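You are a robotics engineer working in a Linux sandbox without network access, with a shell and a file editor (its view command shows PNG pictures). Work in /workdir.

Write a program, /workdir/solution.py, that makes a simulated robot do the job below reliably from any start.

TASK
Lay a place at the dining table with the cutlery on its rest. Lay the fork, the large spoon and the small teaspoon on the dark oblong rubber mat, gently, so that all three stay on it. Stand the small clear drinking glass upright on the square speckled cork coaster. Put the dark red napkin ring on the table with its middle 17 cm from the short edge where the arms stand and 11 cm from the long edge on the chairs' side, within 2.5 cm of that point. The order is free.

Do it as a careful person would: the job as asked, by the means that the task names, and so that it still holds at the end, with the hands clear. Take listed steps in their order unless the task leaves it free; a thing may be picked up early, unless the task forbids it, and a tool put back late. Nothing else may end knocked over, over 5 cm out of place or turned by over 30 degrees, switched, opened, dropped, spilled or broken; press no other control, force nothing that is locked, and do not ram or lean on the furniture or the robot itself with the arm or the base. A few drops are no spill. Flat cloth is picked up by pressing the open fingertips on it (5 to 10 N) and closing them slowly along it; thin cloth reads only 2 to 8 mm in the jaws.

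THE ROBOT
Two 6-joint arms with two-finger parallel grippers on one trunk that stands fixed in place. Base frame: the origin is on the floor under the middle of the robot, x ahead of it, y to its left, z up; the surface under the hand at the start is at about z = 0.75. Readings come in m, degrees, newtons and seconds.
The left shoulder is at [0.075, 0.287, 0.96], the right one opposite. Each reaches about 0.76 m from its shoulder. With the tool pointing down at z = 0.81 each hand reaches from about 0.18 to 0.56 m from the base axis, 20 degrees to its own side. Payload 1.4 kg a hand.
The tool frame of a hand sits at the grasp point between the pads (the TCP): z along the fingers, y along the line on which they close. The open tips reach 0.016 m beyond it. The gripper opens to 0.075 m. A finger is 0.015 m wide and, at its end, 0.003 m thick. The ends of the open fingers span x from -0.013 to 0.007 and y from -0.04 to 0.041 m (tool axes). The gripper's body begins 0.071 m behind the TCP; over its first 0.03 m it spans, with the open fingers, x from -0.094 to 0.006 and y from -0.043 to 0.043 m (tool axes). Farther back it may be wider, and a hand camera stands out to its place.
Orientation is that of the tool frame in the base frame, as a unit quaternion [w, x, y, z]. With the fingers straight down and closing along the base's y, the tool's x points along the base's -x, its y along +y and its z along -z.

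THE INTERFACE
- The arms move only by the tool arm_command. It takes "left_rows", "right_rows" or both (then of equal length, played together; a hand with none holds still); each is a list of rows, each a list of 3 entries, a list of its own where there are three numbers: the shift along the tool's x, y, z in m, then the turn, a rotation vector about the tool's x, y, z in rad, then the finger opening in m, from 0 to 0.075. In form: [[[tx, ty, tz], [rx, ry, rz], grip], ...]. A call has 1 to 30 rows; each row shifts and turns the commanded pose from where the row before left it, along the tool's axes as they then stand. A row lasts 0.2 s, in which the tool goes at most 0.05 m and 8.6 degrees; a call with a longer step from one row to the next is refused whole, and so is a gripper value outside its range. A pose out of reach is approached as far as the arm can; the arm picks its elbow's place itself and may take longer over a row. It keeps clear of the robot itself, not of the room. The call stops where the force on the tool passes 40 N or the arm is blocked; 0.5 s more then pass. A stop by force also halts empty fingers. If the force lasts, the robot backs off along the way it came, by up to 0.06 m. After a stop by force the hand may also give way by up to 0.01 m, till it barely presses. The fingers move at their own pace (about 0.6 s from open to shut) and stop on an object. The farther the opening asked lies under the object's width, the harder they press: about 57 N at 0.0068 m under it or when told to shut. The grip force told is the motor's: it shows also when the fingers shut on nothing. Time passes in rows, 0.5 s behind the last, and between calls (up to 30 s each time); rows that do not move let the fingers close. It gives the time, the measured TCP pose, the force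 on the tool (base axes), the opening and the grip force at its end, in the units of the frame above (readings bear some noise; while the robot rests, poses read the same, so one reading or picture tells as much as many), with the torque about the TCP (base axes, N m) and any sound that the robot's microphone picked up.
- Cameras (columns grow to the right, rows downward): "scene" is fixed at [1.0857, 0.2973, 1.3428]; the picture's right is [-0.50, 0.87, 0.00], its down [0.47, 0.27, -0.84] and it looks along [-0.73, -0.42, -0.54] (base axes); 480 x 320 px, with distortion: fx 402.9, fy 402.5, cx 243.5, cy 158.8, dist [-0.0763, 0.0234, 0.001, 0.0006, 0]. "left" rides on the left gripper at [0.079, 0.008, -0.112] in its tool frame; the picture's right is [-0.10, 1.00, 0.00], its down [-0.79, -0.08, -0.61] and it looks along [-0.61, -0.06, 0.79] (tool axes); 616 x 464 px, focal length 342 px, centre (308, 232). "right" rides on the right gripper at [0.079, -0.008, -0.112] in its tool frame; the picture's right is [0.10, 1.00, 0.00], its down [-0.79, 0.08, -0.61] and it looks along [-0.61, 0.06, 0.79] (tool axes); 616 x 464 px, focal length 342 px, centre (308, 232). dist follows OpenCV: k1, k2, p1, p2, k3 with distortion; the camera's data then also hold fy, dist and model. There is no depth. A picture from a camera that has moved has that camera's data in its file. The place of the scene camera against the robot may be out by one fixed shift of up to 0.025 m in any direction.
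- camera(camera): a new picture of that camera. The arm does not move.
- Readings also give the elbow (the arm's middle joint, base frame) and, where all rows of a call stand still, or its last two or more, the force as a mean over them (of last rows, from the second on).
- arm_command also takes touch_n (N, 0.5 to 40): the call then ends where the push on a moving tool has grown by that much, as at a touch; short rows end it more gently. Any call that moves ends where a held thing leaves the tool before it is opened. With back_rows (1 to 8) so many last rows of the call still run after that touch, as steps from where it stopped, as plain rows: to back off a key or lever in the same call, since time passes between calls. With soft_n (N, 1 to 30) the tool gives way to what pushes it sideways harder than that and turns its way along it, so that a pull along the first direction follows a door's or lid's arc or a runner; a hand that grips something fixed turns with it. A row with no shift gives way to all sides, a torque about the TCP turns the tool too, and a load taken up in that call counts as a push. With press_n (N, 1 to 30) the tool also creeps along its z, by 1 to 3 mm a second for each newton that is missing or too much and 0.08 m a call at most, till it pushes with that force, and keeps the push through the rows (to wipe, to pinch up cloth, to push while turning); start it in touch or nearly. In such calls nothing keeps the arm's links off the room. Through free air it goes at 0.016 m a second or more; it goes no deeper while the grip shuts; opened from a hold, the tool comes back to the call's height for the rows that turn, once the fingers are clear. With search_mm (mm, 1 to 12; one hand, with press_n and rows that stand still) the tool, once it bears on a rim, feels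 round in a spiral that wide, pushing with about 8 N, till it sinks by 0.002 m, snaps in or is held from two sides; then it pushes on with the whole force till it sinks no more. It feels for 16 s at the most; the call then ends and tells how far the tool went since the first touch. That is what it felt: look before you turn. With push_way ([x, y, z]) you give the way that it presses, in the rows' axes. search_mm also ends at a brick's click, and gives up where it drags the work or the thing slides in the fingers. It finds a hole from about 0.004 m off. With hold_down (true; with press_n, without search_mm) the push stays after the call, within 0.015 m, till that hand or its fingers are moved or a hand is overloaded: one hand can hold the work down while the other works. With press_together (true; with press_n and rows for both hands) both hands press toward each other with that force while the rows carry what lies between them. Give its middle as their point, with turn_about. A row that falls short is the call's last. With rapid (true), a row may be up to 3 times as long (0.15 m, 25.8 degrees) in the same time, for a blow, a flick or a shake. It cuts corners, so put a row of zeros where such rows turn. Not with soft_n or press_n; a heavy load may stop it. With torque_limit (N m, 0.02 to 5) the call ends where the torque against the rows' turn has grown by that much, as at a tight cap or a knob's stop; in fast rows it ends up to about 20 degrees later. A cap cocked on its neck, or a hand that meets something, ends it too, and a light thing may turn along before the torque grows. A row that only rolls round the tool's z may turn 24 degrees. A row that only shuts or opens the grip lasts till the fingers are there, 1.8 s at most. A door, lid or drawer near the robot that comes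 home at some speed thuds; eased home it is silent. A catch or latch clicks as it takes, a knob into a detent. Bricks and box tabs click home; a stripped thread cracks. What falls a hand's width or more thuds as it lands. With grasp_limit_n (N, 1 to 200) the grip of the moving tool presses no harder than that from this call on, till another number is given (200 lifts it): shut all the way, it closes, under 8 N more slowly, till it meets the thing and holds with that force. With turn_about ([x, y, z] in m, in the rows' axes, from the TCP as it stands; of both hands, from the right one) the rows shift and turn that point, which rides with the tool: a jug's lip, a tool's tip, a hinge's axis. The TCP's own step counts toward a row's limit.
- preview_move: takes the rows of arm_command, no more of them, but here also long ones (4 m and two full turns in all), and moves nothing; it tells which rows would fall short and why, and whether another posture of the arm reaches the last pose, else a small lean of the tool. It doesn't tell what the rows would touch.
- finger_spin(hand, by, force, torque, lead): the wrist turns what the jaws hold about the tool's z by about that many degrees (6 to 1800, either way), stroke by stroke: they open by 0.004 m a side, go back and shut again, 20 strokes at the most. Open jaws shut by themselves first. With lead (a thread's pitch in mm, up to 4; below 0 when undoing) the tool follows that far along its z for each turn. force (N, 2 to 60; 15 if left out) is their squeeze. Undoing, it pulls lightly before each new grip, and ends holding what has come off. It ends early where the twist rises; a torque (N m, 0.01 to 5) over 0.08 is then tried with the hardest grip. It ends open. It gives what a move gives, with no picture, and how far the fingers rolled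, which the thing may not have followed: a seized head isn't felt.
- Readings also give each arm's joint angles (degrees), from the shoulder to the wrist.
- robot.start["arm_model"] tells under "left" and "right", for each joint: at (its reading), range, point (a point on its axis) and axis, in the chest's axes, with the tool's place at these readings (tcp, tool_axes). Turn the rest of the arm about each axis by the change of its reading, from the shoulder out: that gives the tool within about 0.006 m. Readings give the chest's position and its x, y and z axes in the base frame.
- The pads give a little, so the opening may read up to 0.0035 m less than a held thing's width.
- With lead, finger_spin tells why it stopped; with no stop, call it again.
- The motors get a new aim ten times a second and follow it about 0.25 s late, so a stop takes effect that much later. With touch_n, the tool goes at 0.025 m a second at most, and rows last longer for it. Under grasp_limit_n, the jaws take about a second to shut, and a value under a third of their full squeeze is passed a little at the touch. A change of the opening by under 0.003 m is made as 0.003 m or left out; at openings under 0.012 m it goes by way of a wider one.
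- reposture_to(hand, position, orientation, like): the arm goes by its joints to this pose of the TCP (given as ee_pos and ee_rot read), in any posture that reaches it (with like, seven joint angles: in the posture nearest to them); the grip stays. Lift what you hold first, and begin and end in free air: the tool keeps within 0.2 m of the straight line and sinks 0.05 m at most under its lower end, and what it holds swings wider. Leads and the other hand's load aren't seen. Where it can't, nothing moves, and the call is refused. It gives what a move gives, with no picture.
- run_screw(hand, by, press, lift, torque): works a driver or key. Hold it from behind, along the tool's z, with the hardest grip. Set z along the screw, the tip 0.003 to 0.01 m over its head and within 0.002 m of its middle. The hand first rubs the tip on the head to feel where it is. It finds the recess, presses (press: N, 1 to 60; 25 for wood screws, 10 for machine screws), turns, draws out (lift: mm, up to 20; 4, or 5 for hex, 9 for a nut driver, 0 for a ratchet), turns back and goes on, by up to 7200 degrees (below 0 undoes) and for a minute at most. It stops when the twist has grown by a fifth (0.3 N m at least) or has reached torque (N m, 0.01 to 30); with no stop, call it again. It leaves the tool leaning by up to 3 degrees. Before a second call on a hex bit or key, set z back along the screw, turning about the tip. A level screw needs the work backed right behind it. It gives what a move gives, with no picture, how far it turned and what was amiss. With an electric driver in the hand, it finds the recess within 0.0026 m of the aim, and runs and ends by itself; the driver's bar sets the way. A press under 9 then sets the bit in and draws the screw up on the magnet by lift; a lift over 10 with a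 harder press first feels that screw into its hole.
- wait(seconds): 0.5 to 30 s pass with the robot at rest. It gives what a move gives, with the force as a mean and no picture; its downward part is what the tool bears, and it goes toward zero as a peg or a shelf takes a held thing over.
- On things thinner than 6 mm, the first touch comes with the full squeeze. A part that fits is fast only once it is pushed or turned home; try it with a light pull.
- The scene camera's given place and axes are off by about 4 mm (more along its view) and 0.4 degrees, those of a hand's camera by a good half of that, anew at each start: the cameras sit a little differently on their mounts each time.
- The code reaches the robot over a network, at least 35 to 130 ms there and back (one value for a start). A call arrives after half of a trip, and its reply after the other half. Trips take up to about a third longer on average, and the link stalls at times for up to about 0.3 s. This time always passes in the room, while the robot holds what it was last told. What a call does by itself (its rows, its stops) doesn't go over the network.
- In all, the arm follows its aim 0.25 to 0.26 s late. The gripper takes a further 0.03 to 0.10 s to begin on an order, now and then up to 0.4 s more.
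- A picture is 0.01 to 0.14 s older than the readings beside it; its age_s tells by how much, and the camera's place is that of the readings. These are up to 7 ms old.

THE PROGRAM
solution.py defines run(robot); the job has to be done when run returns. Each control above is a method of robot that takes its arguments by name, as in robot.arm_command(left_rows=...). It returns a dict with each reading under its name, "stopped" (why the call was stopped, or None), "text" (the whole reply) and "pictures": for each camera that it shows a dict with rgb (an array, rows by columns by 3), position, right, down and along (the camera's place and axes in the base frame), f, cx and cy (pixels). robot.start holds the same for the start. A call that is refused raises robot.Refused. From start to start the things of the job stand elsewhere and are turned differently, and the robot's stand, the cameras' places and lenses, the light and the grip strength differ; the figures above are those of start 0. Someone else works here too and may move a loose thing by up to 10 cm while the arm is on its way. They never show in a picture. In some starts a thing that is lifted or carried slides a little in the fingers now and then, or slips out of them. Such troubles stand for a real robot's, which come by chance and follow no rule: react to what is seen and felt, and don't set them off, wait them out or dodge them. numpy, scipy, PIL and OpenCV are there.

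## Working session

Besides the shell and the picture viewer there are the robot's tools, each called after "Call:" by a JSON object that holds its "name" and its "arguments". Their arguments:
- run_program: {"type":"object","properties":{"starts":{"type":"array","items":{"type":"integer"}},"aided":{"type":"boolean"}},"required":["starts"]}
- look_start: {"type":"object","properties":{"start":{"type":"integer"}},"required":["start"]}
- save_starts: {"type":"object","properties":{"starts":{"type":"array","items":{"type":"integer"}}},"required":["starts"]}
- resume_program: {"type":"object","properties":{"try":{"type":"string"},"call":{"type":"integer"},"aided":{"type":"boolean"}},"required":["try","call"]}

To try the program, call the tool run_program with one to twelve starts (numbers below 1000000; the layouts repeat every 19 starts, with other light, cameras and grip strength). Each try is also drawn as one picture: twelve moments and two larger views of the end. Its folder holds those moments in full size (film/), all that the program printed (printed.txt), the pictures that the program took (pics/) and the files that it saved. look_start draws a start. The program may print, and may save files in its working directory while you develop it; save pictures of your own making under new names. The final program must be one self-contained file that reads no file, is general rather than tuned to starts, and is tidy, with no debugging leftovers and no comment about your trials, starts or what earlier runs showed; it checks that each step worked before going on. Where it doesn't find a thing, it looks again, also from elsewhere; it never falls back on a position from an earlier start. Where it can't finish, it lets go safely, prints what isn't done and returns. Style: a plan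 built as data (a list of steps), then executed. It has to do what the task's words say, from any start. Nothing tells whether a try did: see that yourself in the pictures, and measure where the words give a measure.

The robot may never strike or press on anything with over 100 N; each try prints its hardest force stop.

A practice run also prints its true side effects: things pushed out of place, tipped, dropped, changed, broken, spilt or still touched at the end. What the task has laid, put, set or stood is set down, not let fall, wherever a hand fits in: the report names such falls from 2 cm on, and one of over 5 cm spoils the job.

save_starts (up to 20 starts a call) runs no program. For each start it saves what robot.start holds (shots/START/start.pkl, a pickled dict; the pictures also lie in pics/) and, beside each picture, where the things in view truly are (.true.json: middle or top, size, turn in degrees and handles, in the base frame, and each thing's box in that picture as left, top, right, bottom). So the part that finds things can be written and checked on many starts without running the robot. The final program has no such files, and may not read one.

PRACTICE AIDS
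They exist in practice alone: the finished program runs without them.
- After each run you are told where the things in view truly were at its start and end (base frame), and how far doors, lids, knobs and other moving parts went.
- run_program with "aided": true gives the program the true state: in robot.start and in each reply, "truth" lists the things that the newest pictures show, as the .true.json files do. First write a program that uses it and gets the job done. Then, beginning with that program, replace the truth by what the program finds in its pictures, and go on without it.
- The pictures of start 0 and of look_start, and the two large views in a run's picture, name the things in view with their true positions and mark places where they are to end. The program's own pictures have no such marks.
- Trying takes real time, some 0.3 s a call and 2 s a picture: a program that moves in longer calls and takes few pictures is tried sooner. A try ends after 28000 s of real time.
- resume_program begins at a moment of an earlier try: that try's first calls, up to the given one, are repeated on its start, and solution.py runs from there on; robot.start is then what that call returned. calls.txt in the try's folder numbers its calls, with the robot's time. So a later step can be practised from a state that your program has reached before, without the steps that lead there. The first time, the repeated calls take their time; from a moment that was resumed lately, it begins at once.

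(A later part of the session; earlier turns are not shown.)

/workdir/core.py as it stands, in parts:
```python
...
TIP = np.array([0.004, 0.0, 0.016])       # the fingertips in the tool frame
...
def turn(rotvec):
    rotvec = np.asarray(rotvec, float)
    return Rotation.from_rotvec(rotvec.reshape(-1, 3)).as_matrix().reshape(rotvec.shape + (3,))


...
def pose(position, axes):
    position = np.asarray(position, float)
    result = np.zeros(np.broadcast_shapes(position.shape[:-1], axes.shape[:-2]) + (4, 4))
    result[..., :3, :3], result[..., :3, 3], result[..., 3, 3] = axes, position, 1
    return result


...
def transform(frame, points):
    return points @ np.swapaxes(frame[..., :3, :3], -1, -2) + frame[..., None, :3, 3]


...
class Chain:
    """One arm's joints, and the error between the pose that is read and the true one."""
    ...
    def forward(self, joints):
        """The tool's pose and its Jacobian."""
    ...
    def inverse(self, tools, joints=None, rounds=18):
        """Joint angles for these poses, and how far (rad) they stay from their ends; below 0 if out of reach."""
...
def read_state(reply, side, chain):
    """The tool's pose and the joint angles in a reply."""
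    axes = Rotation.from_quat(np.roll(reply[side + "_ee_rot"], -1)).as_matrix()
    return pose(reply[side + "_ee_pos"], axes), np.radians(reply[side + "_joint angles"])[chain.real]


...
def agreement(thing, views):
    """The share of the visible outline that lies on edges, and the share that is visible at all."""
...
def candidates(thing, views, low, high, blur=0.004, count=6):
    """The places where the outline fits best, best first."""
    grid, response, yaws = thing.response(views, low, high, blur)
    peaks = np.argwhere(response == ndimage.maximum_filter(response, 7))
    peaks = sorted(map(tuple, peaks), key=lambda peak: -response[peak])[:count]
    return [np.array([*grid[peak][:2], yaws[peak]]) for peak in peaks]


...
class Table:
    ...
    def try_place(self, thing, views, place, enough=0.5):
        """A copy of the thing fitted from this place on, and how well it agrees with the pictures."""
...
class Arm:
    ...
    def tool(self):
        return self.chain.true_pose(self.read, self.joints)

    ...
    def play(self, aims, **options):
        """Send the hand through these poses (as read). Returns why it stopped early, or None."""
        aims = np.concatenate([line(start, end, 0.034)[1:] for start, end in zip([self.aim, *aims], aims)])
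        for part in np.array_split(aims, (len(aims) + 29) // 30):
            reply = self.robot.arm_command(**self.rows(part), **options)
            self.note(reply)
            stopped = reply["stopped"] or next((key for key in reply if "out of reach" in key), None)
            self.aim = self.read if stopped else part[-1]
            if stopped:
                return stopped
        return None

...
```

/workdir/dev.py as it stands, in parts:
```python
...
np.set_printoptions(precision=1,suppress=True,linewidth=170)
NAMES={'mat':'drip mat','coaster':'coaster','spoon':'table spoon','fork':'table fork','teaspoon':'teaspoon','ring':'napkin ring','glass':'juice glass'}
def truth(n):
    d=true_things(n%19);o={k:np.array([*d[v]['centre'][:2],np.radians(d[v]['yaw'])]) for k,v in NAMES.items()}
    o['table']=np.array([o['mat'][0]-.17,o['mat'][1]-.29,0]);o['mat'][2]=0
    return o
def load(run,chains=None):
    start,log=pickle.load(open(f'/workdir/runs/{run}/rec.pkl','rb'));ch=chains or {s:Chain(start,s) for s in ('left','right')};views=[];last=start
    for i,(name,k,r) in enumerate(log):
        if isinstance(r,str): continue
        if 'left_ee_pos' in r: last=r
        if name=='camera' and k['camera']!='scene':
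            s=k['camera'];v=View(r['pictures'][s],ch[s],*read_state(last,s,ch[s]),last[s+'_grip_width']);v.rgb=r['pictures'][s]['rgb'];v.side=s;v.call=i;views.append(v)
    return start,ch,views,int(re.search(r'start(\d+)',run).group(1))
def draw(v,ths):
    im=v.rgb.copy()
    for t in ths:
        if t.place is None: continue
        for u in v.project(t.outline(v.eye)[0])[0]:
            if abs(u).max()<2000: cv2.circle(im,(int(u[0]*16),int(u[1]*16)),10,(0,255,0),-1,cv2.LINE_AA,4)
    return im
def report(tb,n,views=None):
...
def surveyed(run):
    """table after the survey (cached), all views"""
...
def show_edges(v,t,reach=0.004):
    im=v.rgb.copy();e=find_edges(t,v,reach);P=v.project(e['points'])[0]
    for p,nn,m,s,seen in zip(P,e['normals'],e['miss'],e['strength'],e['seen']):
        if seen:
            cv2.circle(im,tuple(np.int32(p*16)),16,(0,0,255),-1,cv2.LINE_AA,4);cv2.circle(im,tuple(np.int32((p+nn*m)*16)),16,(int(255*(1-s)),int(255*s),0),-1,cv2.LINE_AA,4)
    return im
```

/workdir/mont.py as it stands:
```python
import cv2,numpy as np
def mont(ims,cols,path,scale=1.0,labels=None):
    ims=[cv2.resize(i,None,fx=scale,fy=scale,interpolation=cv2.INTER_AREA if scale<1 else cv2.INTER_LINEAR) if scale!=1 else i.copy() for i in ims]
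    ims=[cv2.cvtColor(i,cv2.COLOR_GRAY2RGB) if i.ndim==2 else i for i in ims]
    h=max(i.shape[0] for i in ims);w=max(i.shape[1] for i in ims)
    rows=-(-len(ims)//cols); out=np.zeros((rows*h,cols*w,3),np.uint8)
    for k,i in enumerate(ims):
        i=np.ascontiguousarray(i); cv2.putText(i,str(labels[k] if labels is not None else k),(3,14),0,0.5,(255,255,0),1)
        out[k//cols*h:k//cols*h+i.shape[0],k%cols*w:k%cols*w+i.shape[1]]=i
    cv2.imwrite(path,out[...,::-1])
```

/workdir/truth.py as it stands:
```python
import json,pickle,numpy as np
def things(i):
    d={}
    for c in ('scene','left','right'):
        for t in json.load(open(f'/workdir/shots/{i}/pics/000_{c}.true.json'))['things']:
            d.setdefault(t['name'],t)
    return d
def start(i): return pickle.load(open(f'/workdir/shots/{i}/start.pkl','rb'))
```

View /workdir/v/a.png

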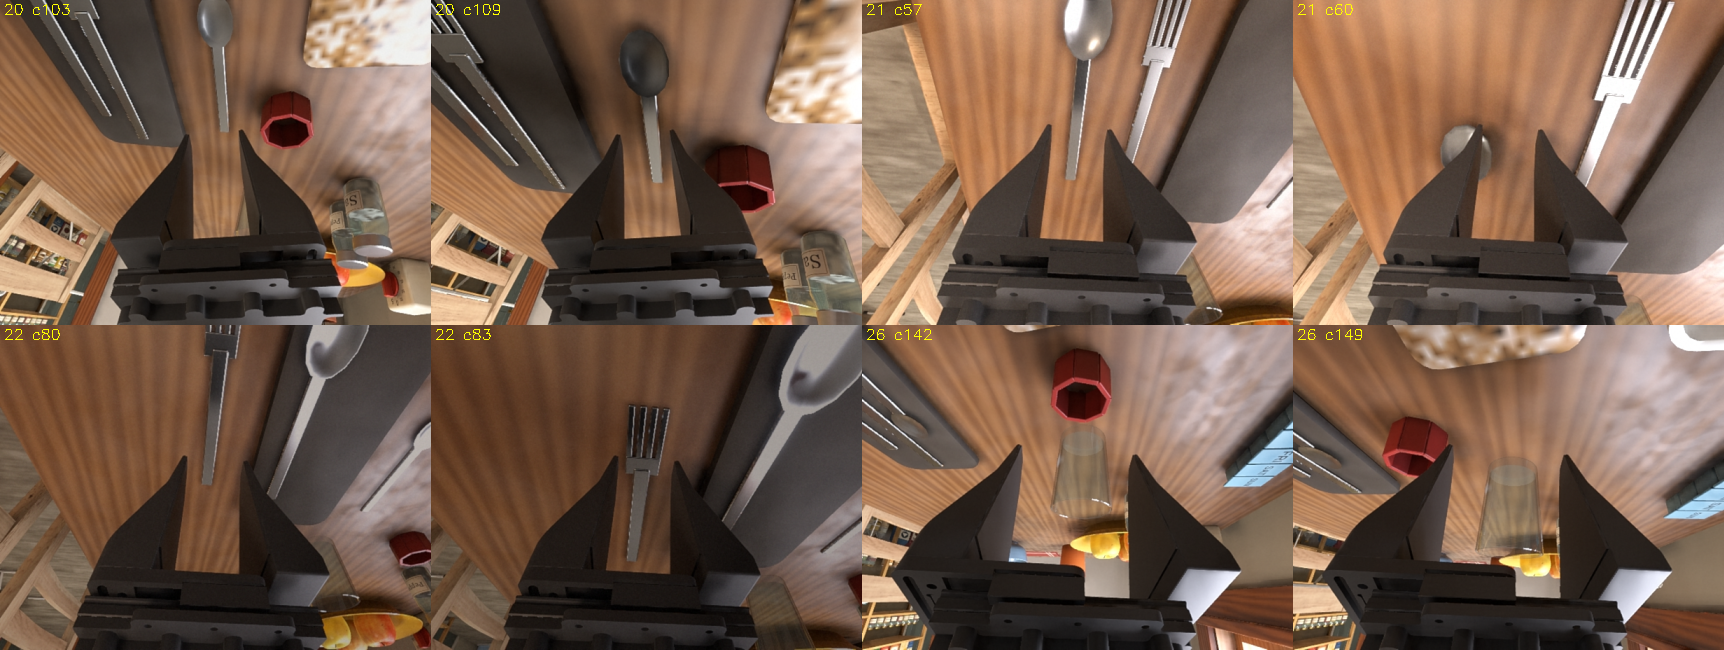

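```bash
cd /workdir && ls runs/010_start20/film | tr '\n' ' '; cat > t22.py <<'E'
from dev import *
tb,views,n=surveyed('010_start20')
print(report(tb,n,views[:13]))
for s in {v.chain for v in views}: print(np.degrees(s.error[:6]),s.error[6:9]*1000,np.degrees(s.error[9:]))
t=tb.things['teaspoon']
print('survey',t.place*[1000,1000,57])
for v in views[-2:]:
    sc,tr=tb.try_place(t,[v],t.place,0.3);print(sc,tr.place*[1000,1000,57],v.tool[:3,3]*1000, transform(v.tool,TIP[None])*1000)
start,log=pickle.load(open('runs/010_start20/rec.pkl','rb'))
for i,(name,k,r) in list(enumerate(log))[-12:]:
    if name=='arm_command': print(i,len(k['left_rows']),np.array(r['left_ee_pos'])*1000,r['left_ft_force'],r['left_grip_width'],r['left_finger_force'],r['stopped'],r['text'][:100].replace('\n',' '))
im=draw(views[-1],[tr]);cv2.imwrite('v/a.png',cv2.resize(im,None,fx=1.6,fy=1.6)[...,::-1])
E
python3 t22.py
```

```text
00_0s.png 01_13s.png 02_20s.png 03_34s.png 04_46s.png 05_82s.png 06_88s.png 07_100s.png 08_112s.png 09_125s.png 10_134s.png 11_143s.png tab(-10 8 -1)0.81 mat(-15 -10 -1)1.00 coaster NONE for(-2 1 -1)0.98 spo(-3 1 -1)0.98 tea(3 -1 -1)0.90 rin(5 -2 0)0.86 gla(4 -5 0)0.89
[ 1.8 -0.2  0.3  0.7  0.1 -1.3] [ 5.6  0.7 -4. ] [ 0.4 -0.5  1.6]
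[-1.3  0.9  0.8  3.4 -0.2 -2.2] [ 0.6 -3.1 -4.7] [ 0.  -0.2 -1.8]
survey [ 438.    19.6 -180.2]
1.0 [ 438.4   15.1 -180.6] [417.3  31.8 849.1] [[417.9  28.2 833. ]]
0.9720237568020821 [ 438.3   15.1 -180.6] [425.5  18.5 780.4] [[426.   15.1 764.2]]
101 15 [435.9  39.  848.2] [-5.1, 3.8, 0.3] 0.0318 0.0 None t: 133.6 left_ee_pos: [0.4359, 0.039, 0.8482] left_ee_rot: [0.14, -0.045, 0.983, -0.111] left_ft_for
104 5 [446.1  26.1 781.3] [-4.6, 3.5, 1.1] 0.0318 0.1 None t: 136.4 left_ee_pos: [0.4461, 0.0261, 0.7813] left_ee_rot: [0.139, -0.042, 0.983, -0.109] left_ft_f
105 1 [446.3  26.8 778.4] [1.9, -1.0, 1.2] 0.0318 0.0 None t: 137.2 left_ee_pos: [0.4463, 0.0268, 0.7784] left_ee_rot: [0.142, -0.042, 0.983, -0.113] left_ft_f
106 1 [444.8  29.  777.4] [-3.4, 1.8, 1.7] 0.0318 0.0 None t: 138.0 left_ee_pos: [0.4448, 0.029, 0.7774] left_ee_rot: [0.138, -0.043, 0.984, -0.108] left_ft_fo
107 1 [444.4  26.8 779.5] [-6.2, 3.9, 1.1] 0.0318 0.1 None t: 138.8 left_ee_pos: [0.4444, 0.0268, 0.7795] left_ee_rot: [0.136, -0.04, 0.984, -0.108] left_ft_fo
110 6 [447.   25.7 772.3] [-3.3, 1.7, 4.9] 0.0318 0.1 None t: 141.7 left_ee_pos: [0.447, 0.0257, 0.7723] left_ee_rot: [0.138, -0.043, 0.983, -0.109] left_ft_fo
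111 2 [449.5  23.9 772.6] [-3.2, 2.7, 4.5] 0.0 45.8 None t: 143.1 left_ee_pos: [0.4495, 0.0239, 0.7726] left_ee_rot: [0.143, -0.042, 0.982, -0.113] left_ft_f
```

View /workdir/runs/010_start20/film.png

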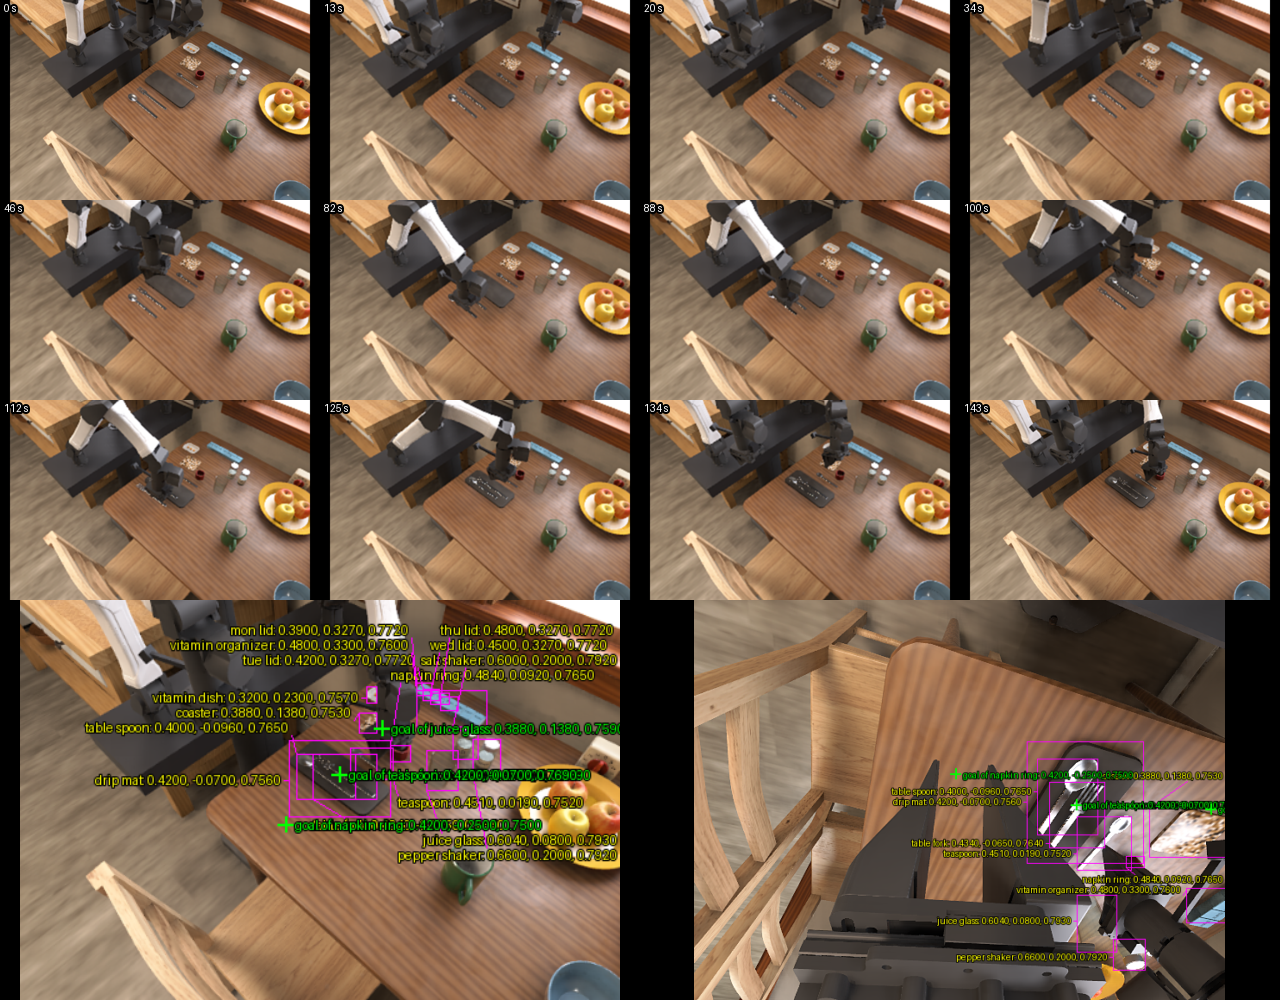

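```bash
cd /workdir
cat > t23.py <<'E'
from dev import *
tb,views,n=surveyed('010_start20')
tr=truth(n);ref=(tb.things['mat'].place-tr['mat']);t=tb.things['coaster']
p=tr['coaster']+ref+[0.003,-0.003,0]
sv=views[:13]
print(tb.try_place(t,sv,p)[0],p, [np.round(c*1000) for c in candidates(t,sv,tb.LOW,tb.HIGH)])
sc,t2=tb.try_place(t,sv,p);print(t2.place)
ims=[];lab=[]
for v in sv:
    a=agreement(t2,[v])
    if a[1]>0.3: ims.append(show_edges(v,t2));lab.append('%.2f'%a[0])
mont(ims,4,'v/a.png',0.7,lab)
E
python3 t23.py
cat > t24.py <<'E'
from dev import *
import itertools
run='009_start19';start,log=pickle.load(open(f'runs/{run}/rec.pkl','rb'))
ch={s:Chain(start,s) for s in('left','right')};aim={s:read_state(start,s,ch[s])[0] for s in ch}
for i,(name,k,r) in enumerate(log):
    if name!='arm_command' or isinstance(r,str): continue
    s='left' if 'left_rows' in k else 'right'
    for row in k[s+'_rows']: aim[s]=aim[s]@pose(row[0],turn(row[1]))
    rd,j=read_state(r,s,ch[s])
    if r['stopped']: aim[s]=rd
    if 0.05<r[s+'_grip_width']<0.06 or 0.04<r[s+'_grip_width']<0.046:
        a,b=ch[s].inverse(np.array([aim[s],rd]))[0];J=ch[s].forward(b)[1]
        print(i,s,len(k[s+'_rows']),'w%.0f'%(r[s+'_grip_width']*1000),'z%.0f'%(rd[2,3]*1000),'lead',np.round(np.degrees(a-b),2).tolist(),'Jz',np.round(J[2],2).tolist(),'F',r[s+'_ft_force'])
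E
python3 t24.py
```

```text
0.81543517405107 [0.4 0.1 0. ] [array([380., 131.,   0.]), array([428., 338., -87.]), array([316., 240.,   0.]), array([282., 131.,   0.]), array([461., 335., -87.]), array([285., 243., -87.])]
[0.4 0.1 0. ]
148 right 2 w44 z779 lead [0.21, 0.76, -0.34, 0.17, 0.06, -0.01] Jz [0.0, -0.57, -0.33, -0.08, -0.01, -0.0] F [-1.1, -0.7, 1.1]
149 right 6 w44 z801 lead [0.09, -1.05, -0.4, 0.4, -0.12, 0.0] Jz [0.0, -0.57, -0.33, -0.08, -0.01, -0.0] F [1.2, 1.0, -1.9]
153 right 24 w44 z796 lead [-0.35, 0.43, 0.4, -0.59, -0.25, -0.42] Jz [0.0, -0.36, -0.24, -0.05, -0.03, -0.0] F [2.5, -0.1, 0.3]
154 right 4 w44 z783 lead [-0.14, 0.57, 0.71, -1.12, -0.08, -0.11] Jz [0.0, -0.36, -0.23, -0.05, -0.03, -0.0] F [0.1, 0.4, 1.8]
155 right 1 w44 z783 lead [-0.22, 0.76, 0.66, -1.12, 0.24, 0.12] Jz [0.0, -0.36, -0.23, -0.05, -0.03, -0.0] F [-0.8, 0.2, 1.4]
156 right 5 w44 z774 lead [-0.15, 1.07, 0.02, -0.5, -0.03, -0.48] Jz [0.0, -0.36, -0.23, -0.05, -0.03, -0.0] F [-1.1, -0.6, 3.2]
157 right 2 w56 z773 lead [-0.1, 0.79, 0.09, -0.59, -0.02, -0.44] Jz [0.0, -0.36, -0.23, -0.05, -0.03, -0.0] F [-1.0, -0.3, 1.6]
158 right 9 w56 z851 lead [-0.11, -0.39, -0.67, 0.18, -0.4, -0.33] Jz [0.0, -0.34, -0.27, -0.05, -0.03, -0.0] F [2.4, 0.3, -3.5]
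162 right 13 w56 z980 lead [-0.64, -0.21, -0.38, -0.04, 0.12, -0.11] Jz [0.0, -0.16, -0.21, 0.04, 0.01, -0.0] F [2.0, 0.2, -0.7]
174 left 2 w57 z804 lead [0.19, -0.38, 0.17, -0.58, -0.02, 0.07] Jz [-0.0, -0.63, -0.38, -0.13, -0.03, 0.0] F [0.3, -0.4, 0.7]
175 left 6 w57 z814 lead [0.0, -2.01, -0.21, -0.99, -0.09, 0.01] Jz [-0.0, -0.63, -0.38, -0.12, -0.03, 0.0] F [-9.0, 2.8, -2.7]
179 left 23 w56 z831 lead [0.32, -1.19, 0.39, -0.41, -0.69, -0.04] Jz [-0.0, -0.25, -0.26, -0.09, -0.07, 0.0] F [3.6, -1.6, -2.8]
182 left 4 w56 z817 lead [-0.0, 0.33, 0.17, -1.54, -0.91, -0.4] Jz [-0.0, -0.25, -0.24, -0.09, -0.07, 0.0] F [0.1, -0.2, 1.5]
183 left 1 w56 z822 lead [0.09, -0.29, -0.69, -1.43, -0.57, -0.05] Jz [-0.0, -0.25, -0.25, -0.09, -0.07, 0.0] F [0.5, -1.5, -4.6]
184 left 1 w56 z820 lead [0.03, 0.34, -0.47, -0.72, -0.18, 0.3] Jz [-0.0, -0.25, -0.25, -0.09, -0.07, 0.0] F [-0.9, 0.5, 0.6]
185 left 1 w56 z820 lead [-0.14, -0.68, 0.42, -1.19, -0.69, 0.32] Jz [-0.0, -0.25, -0.25, -0.09, -0.07, 0.0] F [1.8, -0.2, -2.0]
186 left 1 w56 z819 lead [0.1, -0.8, -0.09, -1.02, -0.76, 0.2] Jz [-0.0, -0.25, -0.24, -0.09, -0.07, 0.0] F [3.8, -1.3, -2.0]
187 left 5 w56 z811 lead [0.18, 0.46, 0.55, -1.42, 0.24, 0.14] Jz [-0.0, -0.25, -0.23, -0.09, -0.07, 0.0] F [-0.7, 0.8, 4.5]
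```

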